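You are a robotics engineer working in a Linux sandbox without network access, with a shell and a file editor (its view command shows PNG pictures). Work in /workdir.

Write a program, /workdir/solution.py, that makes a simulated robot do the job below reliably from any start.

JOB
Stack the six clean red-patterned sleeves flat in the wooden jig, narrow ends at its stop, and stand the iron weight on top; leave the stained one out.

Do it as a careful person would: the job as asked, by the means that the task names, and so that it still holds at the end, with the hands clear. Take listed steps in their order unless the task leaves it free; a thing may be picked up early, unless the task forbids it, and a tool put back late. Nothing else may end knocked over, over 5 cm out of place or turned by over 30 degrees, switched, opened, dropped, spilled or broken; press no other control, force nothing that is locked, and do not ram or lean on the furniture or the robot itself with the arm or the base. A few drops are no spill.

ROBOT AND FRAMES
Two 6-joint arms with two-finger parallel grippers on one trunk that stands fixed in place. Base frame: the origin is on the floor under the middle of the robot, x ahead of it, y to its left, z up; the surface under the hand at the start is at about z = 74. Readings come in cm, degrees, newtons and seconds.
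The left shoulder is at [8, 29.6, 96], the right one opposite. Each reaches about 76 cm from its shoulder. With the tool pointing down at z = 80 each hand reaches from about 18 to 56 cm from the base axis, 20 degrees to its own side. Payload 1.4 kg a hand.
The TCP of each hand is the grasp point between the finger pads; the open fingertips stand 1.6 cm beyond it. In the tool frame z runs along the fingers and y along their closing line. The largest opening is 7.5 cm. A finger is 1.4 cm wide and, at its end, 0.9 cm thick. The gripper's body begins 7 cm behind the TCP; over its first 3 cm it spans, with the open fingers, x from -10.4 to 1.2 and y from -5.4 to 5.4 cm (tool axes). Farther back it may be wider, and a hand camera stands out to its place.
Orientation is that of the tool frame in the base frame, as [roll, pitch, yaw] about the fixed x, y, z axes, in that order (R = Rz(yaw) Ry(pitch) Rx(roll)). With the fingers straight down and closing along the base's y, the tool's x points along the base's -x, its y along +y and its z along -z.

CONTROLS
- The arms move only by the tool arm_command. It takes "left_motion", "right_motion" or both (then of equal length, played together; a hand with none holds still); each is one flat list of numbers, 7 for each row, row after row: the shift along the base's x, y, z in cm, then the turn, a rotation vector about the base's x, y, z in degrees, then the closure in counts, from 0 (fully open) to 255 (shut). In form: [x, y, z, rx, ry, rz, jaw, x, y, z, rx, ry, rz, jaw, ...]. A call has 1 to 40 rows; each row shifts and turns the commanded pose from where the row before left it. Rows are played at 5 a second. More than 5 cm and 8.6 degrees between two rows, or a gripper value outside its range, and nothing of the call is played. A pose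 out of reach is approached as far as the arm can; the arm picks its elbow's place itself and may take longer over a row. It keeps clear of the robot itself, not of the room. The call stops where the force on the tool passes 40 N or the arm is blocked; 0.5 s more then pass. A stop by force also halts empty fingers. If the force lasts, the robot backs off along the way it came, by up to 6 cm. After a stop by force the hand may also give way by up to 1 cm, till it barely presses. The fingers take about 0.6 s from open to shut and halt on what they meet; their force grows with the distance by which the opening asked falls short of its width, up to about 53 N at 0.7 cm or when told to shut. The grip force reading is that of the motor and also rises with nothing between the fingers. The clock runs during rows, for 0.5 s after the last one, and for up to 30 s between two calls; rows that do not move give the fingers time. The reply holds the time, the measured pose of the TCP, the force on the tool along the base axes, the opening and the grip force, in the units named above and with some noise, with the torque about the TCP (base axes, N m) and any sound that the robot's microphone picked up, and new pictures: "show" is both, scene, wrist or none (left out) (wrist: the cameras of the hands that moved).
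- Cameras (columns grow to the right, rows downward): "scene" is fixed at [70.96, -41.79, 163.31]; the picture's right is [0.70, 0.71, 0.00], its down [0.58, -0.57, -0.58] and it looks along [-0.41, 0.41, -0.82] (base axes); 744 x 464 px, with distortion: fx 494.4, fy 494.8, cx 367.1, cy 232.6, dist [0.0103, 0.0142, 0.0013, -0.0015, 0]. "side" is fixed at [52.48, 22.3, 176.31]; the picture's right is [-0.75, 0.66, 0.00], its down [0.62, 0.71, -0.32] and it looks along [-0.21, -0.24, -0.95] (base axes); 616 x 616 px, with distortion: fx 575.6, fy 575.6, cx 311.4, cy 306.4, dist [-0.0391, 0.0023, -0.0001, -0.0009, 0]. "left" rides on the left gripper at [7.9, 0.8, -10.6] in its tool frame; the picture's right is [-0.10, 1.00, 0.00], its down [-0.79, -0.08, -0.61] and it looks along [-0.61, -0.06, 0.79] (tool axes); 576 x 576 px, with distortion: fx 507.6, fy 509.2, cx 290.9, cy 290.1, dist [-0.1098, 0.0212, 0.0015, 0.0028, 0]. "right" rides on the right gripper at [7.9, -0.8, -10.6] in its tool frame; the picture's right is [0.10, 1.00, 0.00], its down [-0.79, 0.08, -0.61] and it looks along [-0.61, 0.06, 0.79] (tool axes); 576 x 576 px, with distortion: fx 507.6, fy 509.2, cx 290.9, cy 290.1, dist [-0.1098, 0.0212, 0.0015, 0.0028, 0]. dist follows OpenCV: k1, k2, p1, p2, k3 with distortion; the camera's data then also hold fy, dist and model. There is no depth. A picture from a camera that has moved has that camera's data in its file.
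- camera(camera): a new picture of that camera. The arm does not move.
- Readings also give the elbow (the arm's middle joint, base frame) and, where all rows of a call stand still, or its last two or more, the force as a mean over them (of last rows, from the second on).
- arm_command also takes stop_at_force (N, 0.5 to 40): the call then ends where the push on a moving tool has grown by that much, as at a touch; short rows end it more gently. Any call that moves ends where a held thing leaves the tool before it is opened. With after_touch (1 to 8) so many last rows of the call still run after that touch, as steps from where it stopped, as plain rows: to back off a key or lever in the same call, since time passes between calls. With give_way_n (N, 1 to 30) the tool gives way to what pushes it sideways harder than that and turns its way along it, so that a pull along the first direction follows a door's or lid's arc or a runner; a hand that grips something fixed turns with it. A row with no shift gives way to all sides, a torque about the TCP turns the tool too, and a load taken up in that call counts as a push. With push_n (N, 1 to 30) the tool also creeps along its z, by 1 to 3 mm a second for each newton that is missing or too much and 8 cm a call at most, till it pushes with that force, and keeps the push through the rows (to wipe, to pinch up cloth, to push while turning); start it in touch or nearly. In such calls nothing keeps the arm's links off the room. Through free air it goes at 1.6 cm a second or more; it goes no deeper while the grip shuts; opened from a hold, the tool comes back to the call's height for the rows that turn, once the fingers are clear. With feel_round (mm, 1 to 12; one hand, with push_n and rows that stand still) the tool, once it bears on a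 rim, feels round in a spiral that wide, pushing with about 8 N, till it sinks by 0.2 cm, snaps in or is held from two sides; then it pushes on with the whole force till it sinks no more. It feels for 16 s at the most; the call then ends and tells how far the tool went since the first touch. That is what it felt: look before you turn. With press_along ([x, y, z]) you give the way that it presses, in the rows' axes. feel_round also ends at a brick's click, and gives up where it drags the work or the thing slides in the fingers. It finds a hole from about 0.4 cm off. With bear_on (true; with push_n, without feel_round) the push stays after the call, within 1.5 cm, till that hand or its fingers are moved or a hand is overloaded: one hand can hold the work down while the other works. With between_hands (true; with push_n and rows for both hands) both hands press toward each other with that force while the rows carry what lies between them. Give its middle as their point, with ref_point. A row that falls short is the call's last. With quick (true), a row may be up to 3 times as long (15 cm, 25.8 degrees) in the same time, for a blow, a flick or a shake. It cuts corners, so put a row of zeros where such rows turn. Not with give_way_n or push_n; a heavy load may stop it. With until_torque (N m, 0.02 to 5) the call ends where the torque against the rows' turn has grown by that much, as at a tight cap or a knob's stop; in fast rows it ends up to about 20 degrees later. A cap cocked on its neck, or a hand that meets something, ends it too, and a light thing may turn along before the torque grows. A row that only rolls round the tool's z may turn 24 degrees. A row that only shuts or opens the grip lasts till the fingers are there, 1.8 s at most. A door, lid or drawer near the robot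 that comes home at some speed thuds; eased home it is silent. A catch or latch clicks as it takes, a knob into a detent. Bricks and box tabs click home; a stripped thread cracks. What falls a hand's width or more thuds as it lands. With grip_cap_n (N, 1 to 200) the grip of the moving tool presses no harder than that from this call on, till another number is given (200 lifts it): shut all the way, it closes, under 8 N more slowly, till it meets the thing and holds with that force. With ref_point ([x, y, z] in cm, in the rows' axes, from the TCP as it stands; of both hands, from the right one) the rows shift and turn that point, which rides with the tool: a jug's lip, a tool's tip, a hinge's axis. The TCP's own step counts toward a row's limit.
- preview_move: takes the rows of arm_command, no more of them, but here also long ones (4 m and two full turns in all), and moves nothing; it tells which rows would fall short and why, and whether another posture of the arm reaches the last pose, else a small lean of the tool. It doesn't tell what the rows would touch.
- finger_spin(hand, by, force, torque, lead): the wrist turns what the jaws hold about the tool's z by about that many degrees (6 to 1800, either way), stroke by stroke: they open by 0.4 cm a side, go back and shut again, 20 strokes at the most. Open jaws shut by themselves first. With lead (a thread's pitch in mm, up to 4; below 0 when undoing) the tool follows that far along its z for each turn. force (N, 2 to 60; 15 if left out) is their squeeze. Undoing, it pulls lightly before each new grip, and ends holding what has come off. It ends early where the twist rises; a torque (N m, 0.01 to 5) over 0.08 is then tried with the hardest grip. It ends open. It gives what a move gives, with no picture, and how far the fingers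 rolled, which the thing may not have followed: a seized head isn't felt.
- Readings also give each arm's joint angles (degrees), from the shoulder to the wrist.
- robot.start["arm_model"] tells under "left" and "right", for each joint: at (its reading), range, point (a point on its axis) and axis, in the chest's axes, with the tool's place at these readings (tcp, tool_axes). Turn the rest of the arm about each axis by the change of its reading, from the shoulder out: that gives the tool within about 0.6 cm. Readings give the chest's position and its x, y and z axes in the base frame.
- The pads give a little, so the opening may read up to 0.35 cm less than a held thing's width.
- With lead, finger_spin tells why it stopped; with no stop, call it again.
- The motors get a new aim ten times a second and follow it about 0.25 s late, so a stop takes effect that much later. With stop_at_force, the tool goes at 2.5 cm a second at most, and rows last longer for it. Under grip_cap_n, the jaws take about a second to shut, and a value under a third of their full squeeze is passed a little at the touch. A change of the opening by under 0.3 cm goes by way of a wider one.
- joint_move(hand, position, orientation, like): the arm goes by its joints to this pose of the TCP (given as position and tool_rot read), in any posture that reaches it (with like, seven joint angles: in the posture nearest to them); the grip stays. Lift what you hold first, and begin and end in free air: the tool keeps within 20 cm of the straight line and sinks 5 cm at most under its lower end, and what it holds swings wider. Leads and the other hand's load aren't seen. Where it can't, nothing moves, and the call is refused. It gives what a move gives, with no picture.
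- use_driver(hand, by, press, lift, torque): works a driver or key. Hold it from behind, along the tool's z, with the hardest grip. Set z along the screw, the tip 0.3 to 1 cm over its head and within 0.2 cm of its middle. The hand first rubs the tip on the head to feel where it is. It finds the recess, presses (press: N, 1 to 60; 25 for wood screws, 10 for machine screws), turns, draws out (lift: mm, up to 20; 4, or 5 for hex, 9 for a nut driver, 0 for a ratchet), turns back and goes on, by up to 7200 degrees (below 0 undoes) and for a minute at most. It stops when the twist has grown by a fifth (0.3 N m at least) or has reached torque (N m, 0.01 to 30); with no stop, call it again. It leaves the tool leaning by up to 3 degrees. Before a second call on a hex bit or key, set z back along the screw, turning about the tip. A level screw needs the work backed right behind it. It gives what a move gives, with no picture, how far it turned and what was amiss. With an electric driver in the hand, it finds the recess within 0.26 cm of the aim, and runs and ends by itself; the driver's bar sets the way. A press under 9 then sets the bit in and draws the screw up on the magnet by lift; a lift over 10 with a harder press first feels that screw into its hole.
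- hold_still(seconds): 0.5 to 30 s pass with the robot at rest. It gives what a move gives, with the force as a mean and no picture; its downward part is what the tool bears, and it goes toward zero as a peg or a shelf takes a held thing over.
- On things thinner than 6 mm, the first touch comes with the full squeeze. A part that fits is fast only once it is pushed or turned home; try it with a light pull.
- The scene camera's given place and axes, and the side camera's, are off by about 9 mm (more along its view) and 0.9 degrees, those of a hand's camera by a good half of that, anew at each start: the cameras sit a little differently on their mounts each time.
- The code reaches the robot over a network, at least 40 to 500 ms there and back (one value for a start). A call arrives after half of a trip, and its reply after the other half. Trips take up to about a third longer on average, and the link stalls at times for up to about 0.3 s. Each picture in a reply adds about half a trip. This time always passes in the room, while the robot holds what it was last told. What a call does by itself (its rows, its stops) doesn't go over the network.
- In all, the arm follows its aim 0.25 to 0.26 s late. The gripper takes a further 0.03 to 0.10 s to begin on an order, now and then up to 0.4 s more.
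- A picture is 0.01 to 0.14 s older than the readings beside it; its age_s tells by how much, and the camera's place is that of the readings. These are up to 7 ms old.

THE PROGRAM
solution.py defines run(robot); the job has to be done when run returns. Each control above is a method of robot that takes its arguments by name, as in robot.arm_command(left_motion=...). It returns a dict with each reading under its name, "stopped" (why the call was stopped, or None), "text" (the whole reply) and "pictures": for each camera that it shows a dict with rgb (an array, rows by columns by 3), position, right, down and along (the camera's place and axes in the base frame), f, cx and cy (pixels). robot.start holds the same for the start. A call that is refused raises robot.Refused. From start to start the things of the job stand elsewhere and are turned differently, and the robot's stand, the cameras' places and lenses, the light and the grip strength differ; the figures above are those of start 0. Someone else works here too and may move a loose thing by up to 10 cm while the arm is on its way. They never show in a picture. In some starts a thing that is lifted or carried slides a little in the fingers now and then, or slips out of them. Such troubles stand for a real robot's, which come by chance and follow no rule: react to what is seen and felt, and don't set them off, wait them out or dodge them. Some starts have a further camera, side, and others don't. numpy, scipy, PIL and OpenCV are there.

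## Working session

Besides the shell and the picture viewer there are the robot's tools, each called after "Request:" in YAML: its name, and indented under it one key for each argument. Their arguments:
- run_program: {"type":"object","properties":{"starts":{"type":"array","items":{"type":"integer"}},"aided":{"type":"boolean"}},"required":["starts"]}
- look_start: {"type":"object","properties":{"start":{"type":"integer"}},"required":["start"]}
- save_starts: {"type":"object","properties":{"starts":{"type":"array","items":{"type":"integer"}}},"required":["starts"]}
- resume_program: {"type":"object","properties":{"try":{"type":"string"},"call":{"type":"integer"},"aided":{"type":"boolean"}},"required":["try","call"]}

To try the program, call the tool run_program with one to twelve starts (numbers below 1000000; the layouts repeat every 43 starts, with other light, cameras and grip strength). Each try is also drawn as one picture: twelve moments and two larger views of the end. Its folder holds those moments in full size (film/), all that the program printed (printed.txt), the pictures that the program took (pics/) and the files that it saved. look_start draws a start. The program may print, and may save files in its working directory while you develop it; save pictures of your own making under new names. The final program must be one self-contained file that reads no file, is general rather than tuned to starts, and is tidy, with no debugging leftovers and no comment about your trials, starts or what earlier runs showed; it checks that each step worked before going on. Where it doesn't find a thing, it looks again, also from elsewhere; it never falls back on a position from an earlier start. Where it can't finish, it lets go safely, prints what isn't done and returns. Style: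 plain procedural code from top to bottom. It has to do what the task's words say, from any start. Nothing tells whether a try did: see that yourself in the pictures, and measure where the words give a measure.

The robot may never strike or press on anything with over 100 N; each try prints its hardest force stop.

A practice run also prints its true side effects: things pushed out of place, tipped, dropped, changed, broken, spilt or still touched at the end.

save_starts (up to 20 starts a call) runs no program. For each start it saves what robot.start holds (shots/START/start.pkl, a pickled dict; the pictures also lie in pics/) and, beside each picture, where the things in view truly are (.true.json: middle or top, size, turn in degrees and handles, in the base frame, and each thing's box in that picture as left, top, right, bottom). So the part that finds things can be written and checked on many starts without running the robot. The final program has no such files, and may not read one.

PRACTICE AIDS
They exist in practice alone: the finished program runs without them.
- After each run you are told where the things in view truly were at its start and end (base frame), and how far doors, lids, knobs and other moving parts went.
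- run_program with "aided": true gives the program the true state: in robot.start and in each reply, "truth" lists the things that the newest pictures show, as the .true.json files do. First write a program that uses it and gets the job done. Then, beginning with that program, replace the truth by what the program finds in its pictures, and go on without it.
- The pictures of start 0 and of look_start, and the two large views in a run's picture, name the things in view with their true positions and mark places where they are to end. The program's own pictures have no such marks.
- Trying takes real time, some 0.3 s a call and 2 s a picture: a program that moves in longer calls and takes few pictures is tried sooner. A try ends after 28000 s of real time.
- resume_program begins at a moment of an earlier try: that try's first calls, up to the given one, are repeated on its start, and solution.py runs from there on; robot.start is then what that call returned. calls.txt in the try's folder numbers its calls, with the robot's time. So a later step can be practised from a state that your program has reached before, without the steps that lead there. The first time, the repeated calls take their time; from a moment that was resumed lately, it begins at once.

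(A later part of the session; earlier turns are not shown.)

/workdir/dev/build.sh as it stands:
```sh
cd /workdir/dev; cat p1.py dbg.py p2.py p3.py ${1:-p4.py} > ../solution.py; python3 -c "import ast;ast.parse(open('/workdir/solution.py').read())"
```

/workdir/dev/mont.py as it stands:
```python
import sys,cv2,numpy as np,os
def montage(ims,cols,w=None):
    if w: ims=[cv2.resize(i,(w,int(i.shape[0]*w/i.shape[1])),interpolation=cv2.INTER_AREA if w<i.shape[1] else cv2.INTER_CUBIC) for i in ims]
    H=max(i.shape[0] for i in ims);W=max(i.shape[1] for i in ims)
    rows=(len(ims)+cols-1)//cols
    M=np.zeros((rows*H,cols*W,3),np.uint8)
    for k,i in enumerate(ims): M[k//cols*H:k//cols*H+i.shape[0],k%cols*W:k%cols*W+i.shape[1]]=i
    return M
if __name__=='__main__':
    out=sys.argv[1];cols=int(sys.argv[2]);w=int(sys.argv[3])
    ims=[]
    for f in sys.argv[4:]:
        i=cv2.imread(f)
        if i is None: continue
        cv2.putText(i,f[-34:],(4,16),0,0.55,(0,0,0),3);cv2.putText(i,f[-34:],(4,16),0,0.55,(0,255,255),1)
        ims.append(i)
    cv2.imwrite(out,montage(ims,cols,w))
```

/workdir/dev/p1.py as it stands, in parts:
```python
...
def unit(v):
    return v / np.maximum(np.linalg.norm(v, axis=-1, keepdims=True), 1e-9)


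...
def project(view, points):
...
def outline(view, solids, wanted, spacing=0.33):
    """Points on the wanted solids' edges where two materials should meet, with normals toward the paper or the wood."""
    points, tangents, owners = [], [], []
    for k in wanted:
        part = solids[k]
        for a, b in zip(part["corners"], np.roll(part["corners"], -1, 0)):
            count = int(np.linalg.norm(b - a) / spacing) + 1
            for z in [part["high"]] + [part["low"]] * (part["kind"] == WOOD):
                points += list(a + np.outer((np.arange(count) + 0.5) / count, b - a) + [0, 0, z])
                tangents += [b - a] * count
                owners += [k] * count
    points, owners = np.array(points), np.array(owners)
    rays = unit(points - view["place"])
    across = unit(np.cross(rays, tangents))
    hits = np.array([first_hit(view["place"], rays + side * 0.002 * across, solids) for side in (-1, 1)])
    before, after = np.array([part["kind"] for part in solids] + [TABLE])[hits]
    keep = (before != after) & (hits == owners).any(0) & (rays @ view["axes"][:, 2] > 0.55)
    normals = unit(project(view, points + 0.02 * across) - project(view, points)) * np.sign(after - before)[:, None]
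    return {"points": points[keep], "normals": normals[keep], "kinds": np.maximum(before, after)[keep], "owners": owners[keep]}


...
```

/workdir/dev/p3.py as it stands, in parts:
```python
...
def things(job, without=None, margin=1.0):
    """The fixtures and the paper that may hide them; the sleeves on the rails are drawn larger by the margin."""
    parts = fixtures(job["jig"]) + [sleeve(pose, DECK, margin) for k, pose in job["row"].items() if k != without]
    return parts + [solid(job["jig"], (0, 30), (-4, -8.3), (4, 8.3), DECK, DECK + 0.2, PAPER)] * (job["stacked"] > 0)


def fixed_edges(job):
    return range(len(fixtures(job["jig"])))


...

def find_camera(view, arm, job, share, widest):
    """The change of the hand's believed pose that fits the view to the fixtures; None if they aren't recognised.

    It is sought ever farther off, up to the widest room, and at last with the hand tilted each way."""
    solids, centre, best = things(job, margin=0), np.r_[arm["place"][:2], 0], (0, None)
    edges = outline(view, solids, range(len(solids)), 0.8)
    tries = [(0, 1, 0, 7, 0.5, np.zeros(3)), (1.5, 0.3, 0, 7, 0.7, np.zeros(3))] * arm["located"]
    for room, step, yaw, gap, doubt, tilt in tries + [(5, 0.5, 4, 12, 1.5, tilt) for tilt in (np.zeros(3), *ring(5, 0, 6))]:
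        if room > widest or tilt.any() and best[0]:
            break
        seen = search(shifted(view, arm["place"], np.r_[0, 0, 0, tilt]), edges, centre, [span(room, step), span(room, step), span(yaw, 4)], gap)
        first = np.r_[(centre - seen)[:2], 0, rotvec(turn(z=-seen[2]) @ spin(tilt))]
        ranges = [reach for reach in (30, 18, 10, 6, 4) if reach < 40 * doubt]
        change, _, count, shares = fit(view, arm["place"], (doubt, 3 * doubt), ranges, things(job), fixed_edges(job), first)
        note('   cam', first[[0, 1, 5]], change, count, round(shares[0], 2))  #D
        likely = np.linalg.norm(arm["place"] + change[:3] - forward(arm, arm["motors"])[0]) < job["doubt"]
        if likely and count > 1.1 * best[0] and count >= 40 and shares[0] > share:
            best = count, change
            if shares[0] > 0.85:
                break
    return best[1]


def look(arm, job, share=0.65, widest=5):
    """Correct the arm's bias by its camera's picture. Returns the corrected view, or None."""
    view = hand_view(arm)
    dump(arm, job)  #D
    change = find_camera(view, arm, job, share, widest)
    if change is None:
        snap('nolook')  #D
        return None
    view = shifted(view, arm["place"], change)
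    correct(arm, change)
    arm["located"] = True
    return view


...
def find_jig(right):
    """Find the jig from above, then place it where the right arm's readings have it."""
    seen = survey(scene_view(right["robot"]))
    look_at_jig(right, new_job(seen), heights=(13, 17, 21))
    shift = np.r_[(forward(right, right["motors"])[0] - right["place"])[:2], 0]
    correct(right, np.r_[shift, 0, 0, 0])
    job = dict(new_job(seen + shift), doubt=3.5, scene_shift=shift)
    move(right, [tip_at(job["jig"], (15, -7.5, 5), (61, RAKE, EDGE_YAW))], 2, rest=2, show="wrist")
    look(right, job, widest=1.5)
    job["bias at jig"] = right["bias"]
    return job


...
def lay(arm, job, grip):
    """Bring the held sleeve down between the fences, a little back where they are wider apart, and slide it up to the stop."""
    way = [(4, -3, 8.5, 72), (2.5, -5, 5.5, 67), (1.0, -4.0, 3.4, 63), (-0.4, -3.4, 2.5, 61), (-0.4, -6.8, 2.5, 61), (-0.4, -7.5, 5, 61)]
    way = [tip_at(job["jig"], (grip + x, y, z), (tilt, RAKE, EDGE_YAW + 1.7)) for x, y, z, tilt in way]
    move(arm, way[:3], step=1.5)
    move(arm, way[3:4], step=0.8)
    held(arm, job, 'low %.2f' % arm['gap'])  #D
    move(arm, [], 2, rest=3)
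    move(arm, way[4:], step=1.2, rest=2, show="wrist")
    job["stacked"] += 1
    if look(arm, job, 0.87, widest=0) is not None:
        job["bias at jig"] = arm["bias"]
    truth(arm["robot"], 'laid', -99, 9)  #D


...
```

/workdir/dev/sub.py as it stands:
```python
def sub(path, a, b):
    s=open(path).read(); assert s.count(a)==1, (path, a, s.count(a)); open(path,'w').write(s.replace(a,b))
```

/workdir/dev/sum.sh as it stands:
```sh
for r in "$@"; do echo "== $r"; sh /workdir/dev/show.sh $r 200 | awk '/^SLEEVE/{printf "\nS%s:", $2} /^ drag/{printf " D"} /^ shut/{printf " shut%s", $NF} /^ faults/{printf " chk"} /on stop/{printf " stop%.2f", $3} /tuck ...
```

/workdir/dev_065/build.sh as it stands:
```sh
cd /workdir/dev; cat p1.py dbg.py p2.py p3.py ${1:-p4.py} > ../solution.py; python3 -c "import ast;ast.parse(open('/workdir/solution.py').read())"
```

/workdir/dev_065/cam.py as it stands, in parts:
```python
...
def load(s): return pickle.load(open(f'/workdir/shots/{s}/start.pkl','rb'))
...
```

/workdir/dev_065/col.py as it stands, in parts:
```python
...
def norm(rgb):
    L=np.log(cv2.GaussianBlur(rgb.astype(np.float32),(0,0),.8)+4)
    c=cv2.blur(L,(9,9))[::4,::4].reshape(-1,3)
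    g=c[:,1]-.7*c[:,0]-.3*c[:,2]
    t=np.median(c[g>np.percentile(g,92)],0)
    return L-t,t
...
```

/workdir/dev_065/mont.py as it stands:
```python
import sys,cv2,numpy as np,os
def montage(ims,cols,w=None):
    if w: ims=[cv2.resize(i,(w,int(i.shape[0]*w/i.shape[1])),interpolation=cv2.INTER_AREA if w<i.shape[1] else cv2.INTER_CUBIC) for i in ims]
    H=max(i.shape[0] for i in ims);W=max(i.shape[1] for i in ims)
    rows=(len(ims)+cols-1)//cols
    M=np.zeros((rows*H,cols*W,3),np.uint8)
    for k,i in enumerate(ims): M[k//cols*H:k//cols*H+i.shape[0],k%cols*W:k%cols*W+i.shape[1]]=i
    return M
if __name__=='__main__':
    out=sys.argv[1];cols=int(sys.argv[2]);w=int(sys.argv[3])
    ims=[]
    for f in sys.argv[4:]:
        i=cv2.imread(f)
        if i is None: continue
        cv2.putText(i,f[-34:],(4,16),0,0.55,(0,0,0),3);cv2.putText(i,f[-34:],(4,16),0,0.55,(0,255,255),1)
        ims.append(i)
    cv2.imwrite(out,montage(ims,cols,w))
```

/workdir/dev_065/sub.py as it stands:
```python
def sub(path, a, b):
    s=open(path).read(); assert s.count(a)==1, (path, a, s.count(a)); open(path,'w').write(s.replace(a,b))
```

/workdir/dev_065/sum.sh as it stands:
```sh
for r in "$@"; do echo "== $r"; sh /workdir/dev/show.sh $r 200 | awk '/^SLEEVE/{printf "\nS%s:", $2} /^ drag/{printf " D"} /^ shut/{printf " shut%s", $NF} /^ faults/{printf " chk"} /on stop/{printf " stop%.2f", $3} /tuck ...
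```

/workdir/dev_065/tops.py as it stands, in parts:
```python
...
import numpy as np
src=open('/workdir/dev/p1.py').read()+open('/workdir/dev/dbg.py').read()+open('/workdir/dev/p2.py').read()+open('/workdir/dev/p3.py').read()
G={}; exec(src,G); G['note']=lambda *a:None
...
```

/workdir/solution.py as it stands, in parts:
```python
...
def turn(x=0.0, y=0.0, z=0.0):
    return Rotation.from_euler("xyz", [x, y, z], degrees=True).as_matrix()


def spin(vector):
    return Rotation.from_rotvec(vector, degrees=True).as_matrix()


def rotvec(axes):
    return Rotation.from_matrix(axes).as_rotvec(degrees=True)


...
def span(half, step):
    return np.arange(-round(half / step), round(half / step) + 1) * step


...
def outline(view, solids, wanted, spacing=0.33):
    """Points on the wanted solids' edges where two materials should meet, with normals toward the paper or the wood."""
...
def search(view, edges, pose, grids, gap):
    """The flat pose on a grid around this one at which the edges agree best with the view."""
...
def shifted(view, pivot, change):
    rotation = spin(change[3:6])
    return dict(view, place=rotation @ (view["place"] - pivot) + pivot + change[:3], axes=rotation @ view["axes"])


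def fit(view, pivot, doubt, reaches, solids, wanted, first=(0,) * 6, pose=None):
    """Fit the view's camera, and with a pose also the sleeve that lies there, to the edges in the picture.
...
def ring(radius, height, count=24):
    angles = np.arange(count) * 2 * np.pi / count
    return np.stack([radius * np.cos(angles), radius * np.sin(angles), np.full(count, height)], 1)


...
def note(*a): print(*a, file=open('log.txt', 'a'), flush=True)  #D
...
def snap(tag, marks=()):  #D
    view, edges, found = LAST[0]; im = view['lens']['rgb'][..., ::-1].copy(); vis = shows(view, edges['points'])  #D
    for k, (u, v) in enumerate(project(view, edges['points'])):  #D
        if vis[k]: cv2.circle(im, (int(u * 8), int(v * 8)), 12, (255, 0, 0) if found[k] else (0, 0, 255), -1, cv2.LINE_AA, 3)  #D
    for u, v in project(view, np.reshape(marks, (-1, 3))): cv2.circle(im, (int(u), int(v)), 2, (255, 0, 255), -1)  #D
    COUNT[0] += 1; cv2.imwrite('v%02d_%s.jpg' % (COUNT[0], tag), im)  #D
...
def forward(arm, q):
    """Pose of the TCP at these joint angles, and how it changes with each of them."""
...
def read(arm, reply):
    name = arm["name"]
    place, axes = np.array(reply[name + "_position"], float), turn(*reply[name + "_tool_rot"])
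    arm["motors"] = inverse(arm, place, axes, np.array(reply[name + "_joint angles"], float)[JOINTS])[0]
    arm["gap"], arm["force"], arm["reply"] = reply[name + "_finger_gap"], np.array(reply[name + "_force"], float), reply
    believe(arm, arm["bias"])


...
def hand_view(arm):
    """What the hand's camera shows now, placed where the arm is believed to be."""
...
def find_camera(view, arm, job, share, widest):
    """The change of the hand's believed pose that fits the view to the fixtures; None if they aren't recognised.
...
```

```bash
cd /workdir; cat > dev/onelook.py <<'E'
import sys,glob,pickle,os,time
sys.path.insert(0,'/workdir'); os.chdir('/tmp')
import numpy as np
import solution as S
S.note=lambda *a: print(*a)
for f in sys.argv[1:]:
    arm,job=pickle.load(open('/workdir/runs/'+f,'rb'))
    view=S.hand_view(arm)
    c=S.find_camera(view,arm,job,0.65,5)
    print(f,c,arm['place'],job['jig'])
    S.snap('x')
E
rm -f /tmp/v*_x.jpg; python3 dev/onelook.py 065_start52/d12.pkl 070_start59/d12.pkl 065_start45/d12.pkl; python3 dev/mont.py dev/a.png 3 500 /tmp/v0*_x.jpg
```

```text
   cam [ 0.  1. -4.] [ 0.03 -2.04 -0.22  1.19  0.83 -1.49] 175 0.85
065_start52/d12.pkl [ 0.03 -2.04 -0.22  1.19  0.83 -1.49] [34.98 18.15 86.32] [ 29.28 -14.45   0.  ]
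   cam [-0.5  1.  -4. ] [ 0.29 -1.52 -0.31 -0.82  0.88 -5.21] 219 0.85
070_start59/d12.pkl [ 0.29 -1.52 -0.31 -0.82  0.88 -5.21] [25.87 16.38 86.03] [ 19.42 -19.39   0.  ]
   cam [0. 3. 4.] [ 0.13 -0.39 -0.69  2.98  0.19  4.21] 104 0.88
065_start45/d12.pkl [ 0.13 -0.39 -0.69  2.98  0.19  4.21] [26.21 11.58 85.99] [ 19.45 -24.37   0.5 ]
```

View /workdir/dev/a.png

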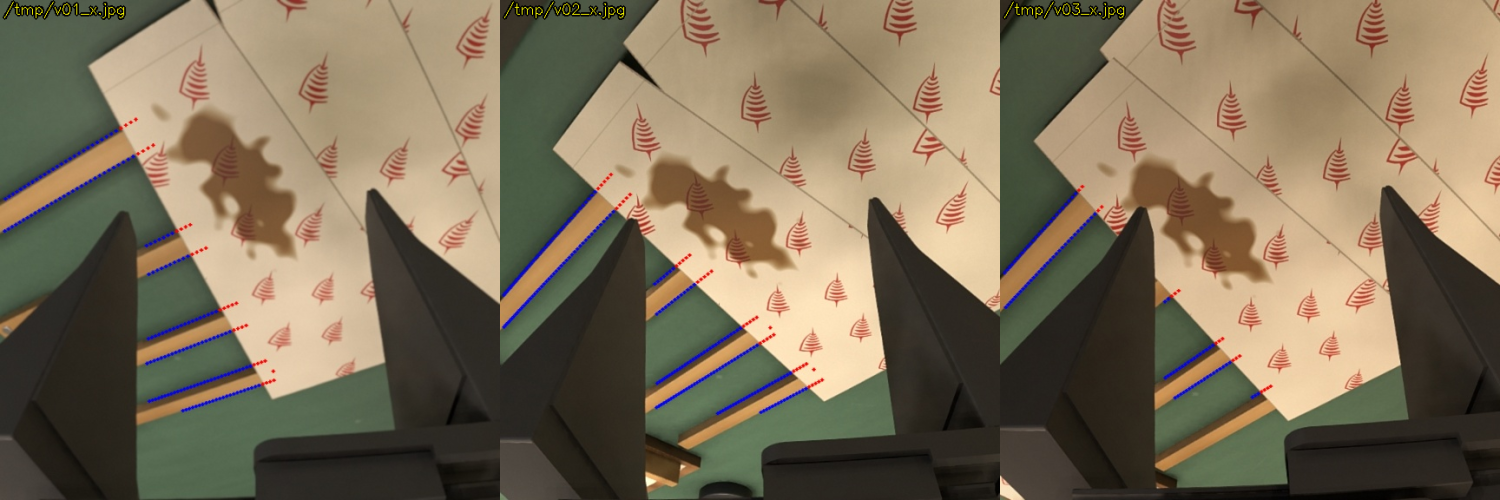

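```bash
cd /workdir; cp solution.py /tmp/sol_a.py; python3 - <<'E'
import sys; sys.path.insert(0,'dev')
from sub import sub
sub('dev/p1.py','''    points, owners = np.array(points), np.array(owners)
''','''    points, tangents, owners = np.array(points), unit(np.array(tangents)), np.array(owners)
''')
sub('dev/p1.py','''    normals = unit(project(view, points + 0.02 * across) - project(view, points)) * np.sign(after - before)[:, None]''','''    normals = unit(project(view, points + 0.02 * tangents) - project(view, points))[:, ::-1] * [-1, 1] * np.sign(after - before)[:, None]''')
E
sh dev/build.sh; OMP_NUM_THREADS=1 python3 dev/firstlook2.py | grep " l "; python3 dev/onelook.py 065_start52/d12.pkl 070_start59/d12.pkl 065_start45/d12.pkl
```

```text
065_start43 l 1 [-1.  -0.  -0.1 -2.9 -4.3  1. ] 1!(0.9,0.1,1.02) 1 1 1 1 1
065_start44 l 2 [ 0.7  0.  -0.1  3.3  0.4 -2.1] 2!(0.9,0.1,1.02) 1 1 1 2 1
065_start44 l 1 [-0.1  0.6 -0.2  0.8 -0.9 -0. ] 1 1 1 1 1 1
065_start45 l 1 [ 0.1  0.  -0.7  3.2  0.2  4.3] 1!(0.9,0.3,1.03) 1 1 1 1 1
065_start46 l 1 [-1.6 -0.5  0.1 -3.7 -2.1  0.5] 2 1 1 1 2 1
065_start47 l 1 [-0.1  0.  -0.1  2.   1.  -0.7] 2!(0.9,0.1,1.02) 1 1 1 2 1
065_start48 l 1 [-0.1  0.5 -0.5  1.7  1.1  0.2] 1 1 1 1 1 1
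065_start51 l 1 [-0.4  0.  -0.4 -1.3 -0.3  2.8] 1!(0.9,0.1,1.03) 1 1 1 1 1
065_start52 l 1 [ 0.   0.  -0.2  1.3  0.8 -1.5] 1!(0.9,0.1,1.02) 1 1 1 1 1
065_start56 l 1 [ 0.  -1.  -0.2 -0.7 -0.2 -0.1] 1!(3.3,0.2,0.68) 1 1 1 1 1
065_start57 l 1 [ 0.4  0.  -0.2 -2.3 -0.7 -1.7] 1!(3.3,0.4,0.73) 1 1 1 1!(3.9,0.4,0.68) 1
065_start58 l 1 [-0.6 -0.  -0.  -1.   1.7  1.6] 1!(0.9,0.1,1.04) 1 1 1 1 1
065_start62 l 1 [-0.5 -0.6 -0.4 -4.5  2.2 -0.9] 1 1 1 1 1 1
070_start10 l 1 [ 0.   0.  -0.1 -0.1  2.6 -0.2] 2!(0.9,0.1,1.05) 1 1 1 2 1
070_start46 l 1 [-1.  -0.   0.  -3.8 -2.1  0.5] 1!(3.7,0.5,0.77) 1 1 1 1!(4.2,0.3,0.77) 1
070_start51 l 1 [-0.5  0.  -0.4 -1.4 -0.4  2.8] 1!(0.9,0.1,1.02) 1 1 1 1 1
070_start55 l 1 [ 0.4 -0.6 -0.2 -0.1 -2.7 -2.5] 1!(3.9,0.2,0.71) 1 1 1 1!(4.0,0.2,0.71) 1
070_start58 l 1 [-0.8 -0.   0.  -0.7  1.7  1.7] 2!(0.9,0.2,1.02) 1 1 1 2 1
070_start59 l 1 [ 0.3  0.  -0.3 -0.9  0.9 -5.2] 1!(0.9,0.0,1.03) 1 1 1 1 1
070_start63 l 1 [ 0.5 -0.  -0.4  1.3 -0.2 -0.4] 1!(0.8,0.2,1.02) 1 1 1 1 1
070_start72 l 1 [-0.   0.  -0.7 -0.7  1.1 -1. ] 2!(0.9,0.3,1.05) 1 1 1!(4.2,0.3,0.66) 1!(4.1,0.4,0.65) 1
070_start89 l 1 [ 0.8 -0.7 -0.3 -3.6 -3.4 -2. ] 1!(1.9,0.3,0.80) 1 1 1 1!(1.8,0.3,0.80) 1
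070_start94 l 1 [-0.4  0.  -0.4 -2.2  0.2  2.3] 1!(0.9,0.1,1.05) 1 1 1 1 1
   cam [ 0.  1. -4.] [ 0.03  0.01 -0.21  1.31  0.79 -1.47] 155 1.03
065_start52/d12.pkl [ 0.03  0.01 -0.21  1.31  0.79 -1.47] [34.98 18.15 86.32] [ 29.28 -14.45   0.  ]
   cam [-0.5  1.  -4. ] [ 0.3   0.01 -0.31 -0.87  0.92 -5.21] 220 1.01
070_start59/d12.pkl [ 0.3   0.01 -0.31 -0.87  0.92 -5.21] [25.87 16.38 86.03] [ 19.42 -19.39   0.  ]
   cam [0. 3. 4.] [ 0.11  0.   -0.66  3.15  0.16  4.28] 104 0.96
065_start45/d12.pkl [ 0.11  0.   -0.66  3.15  0.16  4.28] [26.21 11.58 85.99] [ 19.45 -24.37   0.5 ]
```

```bash
cd /workdir; python3 - <<'E'
import sys; sys.path.insert(0,'dev')
from sub import sub
s=open('dev/p3.py').read()
a=s.index('def find_camera'); b=s.index('def look(')
s=s[:a]+'''def find_camera(view, arm, job, share, depth):
    """The change of the hand's believed pose that fits the view to the fixtures; None if they aren't recognised.

    It is sought ever farther off, in as many searches as depth; a hand that is not yet located is also tried tilted each way."""
    solids, centre, best = things(job, margin=0), np.r_[arm["place"][:2], 0], (0, None)
    edges = outline(view, solids, range(len(solids)), 0.8)
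    searches = [(0, 1, 0, 7, 0.5), (1.5, 0.3, 0, 7, 0.7), (5, 0.5, 4, 12, 1.5)]
    searches, tilts = (searches[:depth], [np.zeros(3)]) if arm["located"] else (searches[2:], [np.zeros(3), *ring(5, 0, 6)])
    for (room, step, yaw, gap, doubt), tilt in itertools.product(searches, tilts):
        seen = search(shifted(view, arm["place"], np.r_[0, 0, 0, tilt]), edges, centre, [span(room, step), span(room, step), span(yaw, 4)], gap)
        first = np.r_[(centre - seen)[:2], 0, rotvec(turn(z=-seen[2]) @ spin(tilt))]
        ranges = [reach for reach in (30, 18, 10, 6, 4) if reach < 40 * doubt]
        change, _, count, shares = fit(view, arm["place"], (doubt, 3 * doubt), ranges, things(job), fixed_edges(job), first)
        note('   cam', first[[0, 1, 5]], change, count, round(shares[0], 2))  #D
        likely = np.linalg.norm(arm["place"] + change[:3] - forward(arm, arm["motors"])[0]) < job["doubt"]
        if likely and count > 1.1 * best[0] and count >= 40 and shares[0] > share:
            best = count, change
            if shares[0] > 0.85:
                break
    return best[1]


'''+s[b:]
s=s.replace('widest=5','depth=3').replace('share, widest)','share, depth)').replace('widest=1.5','depth=2').replace('widest=0','depth=1')
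open('dev/p3.py','w').write(s)
E
sh dev/build.sh; grep -n "depth=" solution.py
cat > dev/regress.py <<'E'
import sys,glob,pickle,os,time,importlib.util
os.chdir('/tmp')
import numpy as np
from multiprocessing import Pool
def load(p,n):
    s=importlib.util.spec_from_file_location(n,p); m=importlib.util.module_from_spec(s); s.loader.exec_module(m); return m
A=load('/workdir/runs/070_start55/solution.py','a'); B=load('/workdir/solution.py','b')
oa,ob=[],[]
A.note=lambda *a: oa.append(a); B.note=lambda *a: ob.append(a)
def one(f):
    arm,job=pickle.load(open(f,'rb'))
    if 'jig' not in job or not arm['located']: return None
    low=arm['gap']<2.5
    view=A.hand_view(arm); oa.clear(); ob.clear()
    A.find_camera(view,arm,job,0.65); B.find_camera(view,arm,job,0.65,3)
    return f[18:],arm['name'][0]+('L' if low else ' '),oa[0][2],oa[0][4],len(oa),ob[0][2],ob[0][4],len(ob)
fs=[f for d in sys.argv[1:] for f in sorted(glob.glob('/workdir/runs/'+d+'/d*.pkl'))]
with Pool(2) as p: R=[r for r in p.map(one,fs) if r]
np.set_printoptions(precision=2,suppress=True,linewidth=200)
for k in ('r ','rL','l '):
    r=[x for x in R if x[1]==k]
    print(k,len(r),'share old/new',np.percentile([x[3] for x in r],[0,5,25,50]),np.percentile([x[6] for x in r],[0,5,25,50]),'tries',np.mean([x[4] for x in r]),np.mean([x[7] for x in r]))
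    print('  diff pct',np.percentile([np.abs(x[2]-x[5]) for x in r],[50,95,100],axis=0))
    for x in r:
        if np.abs(x[2]-x[5])[:3].max()>0.3 or x[6]<0.75: print('   ',*x)
E
OMP_NUM_THREADS=1 python3 dev/regress.py '070_*'
```

```text
625:def look(arm, job, share=0.65, depth=3):
658:    look(right, job, depth=2)
820:    if look(arm, job, 0.87, depth=1) is not None:
r  205 share old/new [0.04 0.85 0.91 0.95] [0.04 0.85 0.91 0.95] tries 1.1073170731707318 1.1073170731707318
  diff pct [[0.   0.   0.   0.02 0.02 0.01]
 [0.02 0.18 0.02 0.17 0.06 0.11]
 [2.93 1.28 1.08 3.8  5.51 2.89]]
    start101/d08.pkl r  [ 0.73 -0.58 -0.53 -2.67  0.08  0.34] 0.98 1 [ 0.74 -0.01 -0.53 -2.25  0.04  0.56] 0.91 1
    start101/d20.pkl r  [ 4.55 -0.26  0.51 -3.21  2.46 -1.77] 0.46 3 [ 1.85 -0.59 -0.57  0.59 -0.48 -1.67] 0.27 3
    start101/d27.pkl r  [ 4.75 -0.26  0.7  -3.65  2.47 -1.52] 0.47 3 [ 1.82 -0.46  0.6  -3.13 -3.04 -1.44] 0.32 3
    start101/d35.pkl r  [ 1.91 -0.34  0.52 -2.96 -2.65 -1.75] 0.32 3 [ 2.68 -1.63  1.4  -1.21 -0.05  1.13] 0.44 3
    start101/d43.pkl r  [ 5.08 -0.46  0.96 -3.73  3.11 -0.92] 0.49 3 [ 2.24 -1.52  1.4  -1.88 -1.26  0.87] 0.42 3
    start55/d19.pkl r  [-0.05 -0.29 -0.93 -1.61  0.46  0.32] 1.02 1 [-0.05  0.01 -0.93 -1.83  0.48  0.16] 1.01 1
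    start58/d41.pkl r  [ 0.97  0.23 -0.83 -2.66  0.7   0.96] 0.99 1 [ 0.97  0.62 -0.81 -2.69  0.74  0.91] 0.92 1
    start58/d49.pkl r  [ 0.17  0.61 -0.31 -2.2   2.01  1.  ] 0.53 2 [ 0.17  0.61 -0.31 -2.21  2.01  0.99] 0.53 2
    start59/d20.pkl r  [ 0.02 -0.13 -0.26 -1.43  0.44 -0.33] 0.04 2 [-0.   -0.13 -0.26 -1.44  0.47 -0.23] 0.04 2
    start63/d36.pkl r  [ 0.89 -0.05 -0.73 -2.46  0.62 -0.22] 1.0 1 [ 0.89  0.26 -0.71 -2.44  0.69 -0.2 ] 1.0 1
    start72/d22.pkl r  [-0.15 -0.26 -0.59 -1.18  0.95  0.58] 1.01 1 [-0.15  0.08 -0.59 -1.43  0.95  0.41] 1.03 1
rL 70 share old/new [0.67 0.8  0.88 0.91] [0.69 0.78 0.88 0.91] tries 1.2571428571428571 1.2285714285714286
  diff pct [[0.02 0.   0.01 0.03 0.05 0.06]
 [0.15 0.04 0.03 0.09 0.24 0.26]
 [0.51 0.38 0.58 1.63 0.56 0.56]]
    start59/d29.pkl rL [-0.51  0.4  -0.6   1.64  0.53  0.54] 0.67 3 [-0.38  0.37 -0.58  1.64  0.64  0.67] 0.69 3
    start59/d37.pkl rL [-0.01  0.02 -0.06  0.19 -0.01  0.08] 0.81 3 [-0.53  0.4  -0.64  1.81  0.55  0.64] 0.8 3
l  149 share old/new [0.29 0.87 0.97 1.  ] [0.3  0.84 0.97 1.  ] tries 1.080536912751678 1.0939597315436242
  diff pct [[0.   0.04 0.01 0.03 0.01 0.01]
 [0.02 0.21 0.04 0.14 0.07 0.08]
 [0.22 0.52 0.1  0.53 0.5  0.6 ]]
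    start46/d35.pkl l  [-1.17  0.08 -0.07 -0.35 -0.72 -0.31] 0.69 2 [-1.1  -0.02 -0.16 -0.81 -0.69 -0.63] 0.67 2
    start46/d48.pkl l  [ 0.22  1.13 -1.04 -4.26  0.17 -0.43] 0.29 2 [ 0.14  1.09 -1.06 -4.24  0.06 -0.19] 0.3 2
    start55/d24.pkl l  [-0.   -0.34 -0.06 -0.58 -0.27 -0.65] 1.02 1 [-0.    0.   -0.05 -0.56 -0.26 -0.66] 1.03 1
    start59/d35.pkl l  [-0.28 -0.18 -0.24 -0.2  -0.41 -0.23] 0.99 1 [-0.31 -0.7  -0.2  -0.02 -0.43 -0.09] 0.99 1
    start72/d15.pkl l  [-0.09  0.47 -0.04 -0.14 -0.16  0.11] 0.38 3 [-0.09  0.46 -0.04 -0.14 -0.16  0.11] 0.38 3
    start72/d16.pkl l  [ 0.07  0.32 -0.22 -0.08  0.69 -0.24] 0.5 3 [ 0.1   0.29 -0.26 -0.09  0.74 -0.3 ] 0.5 3
    start89/d46.pkl l  [ 0.6   0.45 -0.8  -0.57 -1.06  1.04] 0.58 2 [ 0.39  0.41 -0.91 -0.59 -0.55  0.44] 0.62 2
```

```bash
cd /workdir; sed -i 's/0.65,5)/0.65,3)/' dev/onelook.py dev/firstlook2.py; rm -f /tmp/v*_x.jpg; python3 dev/onelook.py 070_start101/d20.pkl 070_start101/d27.pkl 070_start58/d49.pkl 070_start59/d20.pkl 070_start46/d48.pkl 070_start72/d15.pkl; python3 dev/mont.py dev/a.png 3 500 /tmp/v0*_x.jpg; sh dev/sum.sh 070_start101 070_start59 070_start58
```

```text
   cam [0. 0. 0.] [ 1.85 -0.59 -0.57  0.59 -0.48 -1.67] 101 0.27
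   cam [ 0.3 -1.2  0. ] [ 3.1  -2.18  0.41  2.48  2.5   2.28] 150 0.39
   cam [-1. -2.  4.] [-0.83 -1.02 -0.07 -0.76  1.95  2.17] 422 0.93
070_start101/d20.pkl [-0.83 -1.02 -0.07 -0.76  1.95  2.17] [ 26.07 -12.91  85.52] [19.04 -9.09 -0.5 ]
   cam [0. 0. 0.] [ 1.82 -0.46  0.6  -3.13 -3.04 -1.44] 107 0.32
   cam [ 0.6 -1.2  0. ] [ 3.37 -1.79  1.36 -0.8   1.29  1.66] 164 0.42
   cam [-1.  -1.5  4. ] [-0.8  -0.97 -0.07 -0.82  1.94  2.18] 435 0.96
070_start101/d27.pkl [-0.8  -0.97 -0.07 -0.82  1.94  2.18] [ 26.03 -13.06  85.25] [19.04 -9.09 -0.5 ]
   cam [0. 0. 0.] [ 0.17  0.61 -0.31 -2.21  2.01  0.99] 213 0.53
   cam [-1.2 -1.2  0. ] [ 0.33 -1.04 -0.57 -1.27  2.07  1.47] 351 0.96
070_start58/d49.pkl [ 0.33 -1.04 -0.57 -1.27  2.07  1.47] [ 30.09 -10.5   87.85] [18.82 -9.12  0.5 ]
   cam [0. 0. 0.] [-0.   -0.13 -0.26 -1.44  0.47 -0.23] 5 0.04
   cam [ 1.5 -1.5  0. ] [ 2.02 -0.51  0.03 -2.22 -0.82 -1.94] 107 1.0
070_start59/d20.pkl [ 2.02 -0.51  0.03 -2.22 -0.82 -1.94] [28.28 16.   85.14] [ 19.42 -19.39   0.  ]
   cam [0. 0. 0.] [ 0.14  1.09 -1.06 -4.24  0.06 -0.19] 33 0.3
   cam [0.6 0.9 0. ] [ 0.19 -0.19 -2.31  0.24 -0.38 -0.53] 105 1.01
070_start46/d48.pkl [ 0.19 -0.19 -2.31  0.24 -0.38 -0.53] [ 31.52 -11.35  87.89] [ 19.25 -14.43   1.  ]
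   cam [0. 0. 0.] [-0.09  0.46 -0.04 -0.14 -0.16  0.11] 104 0.38
   cam [0.  0.6 0. ] [-0.08  0.49 -0.05 -0.23 -0.16  0.1 ] 103 0.37
   cam [0.  0.5 0. ] [-0.08  0.52 -0.05 -0.28 -0.17  0.1 ] 103 0.37
070_start72/d15.pkl None [27.66 -1.73 86.66] [ 19.3  -24.01   0.  ]
== 070_start101

S0: shut0.16 chk stop0.00
S1: shut0.17 chk stop0.00
S2: D D
S3: D shut0.16 chk stop0.00
S4: D D shut0.11 chk stop0.00
S5: D D D shut0.16 chk stop0.00
S6: D D D shut0.1 chk stop0.00 D D
W: knob knob
W:
== 070_start59

S0: shut0.15 chk stop0.00
S1: shut0.14 chk stop0.00
S2: D D
S3: shut0.17 chk D chk stop0.00
S4: shut0.12 chk stop0.00
S5: D D D shut0.13 chk stop0.00
S6: D D D shut0.15 chk stop0.00 D D
W: knob knob
W:
== 070_start58

S0: shut0.16 chk stop0.00
S1: shut0.15 chk D chk stop0.00
S2: D D
S3: D shut0.14 chk stop0.00
S4: D D shut0.1 chk stop0.00
S5: D D D shut0.14 chk stop0.00
S6: D D D shut0.16 chk D chk stop0.00 D D
W: knob knob
W:
```

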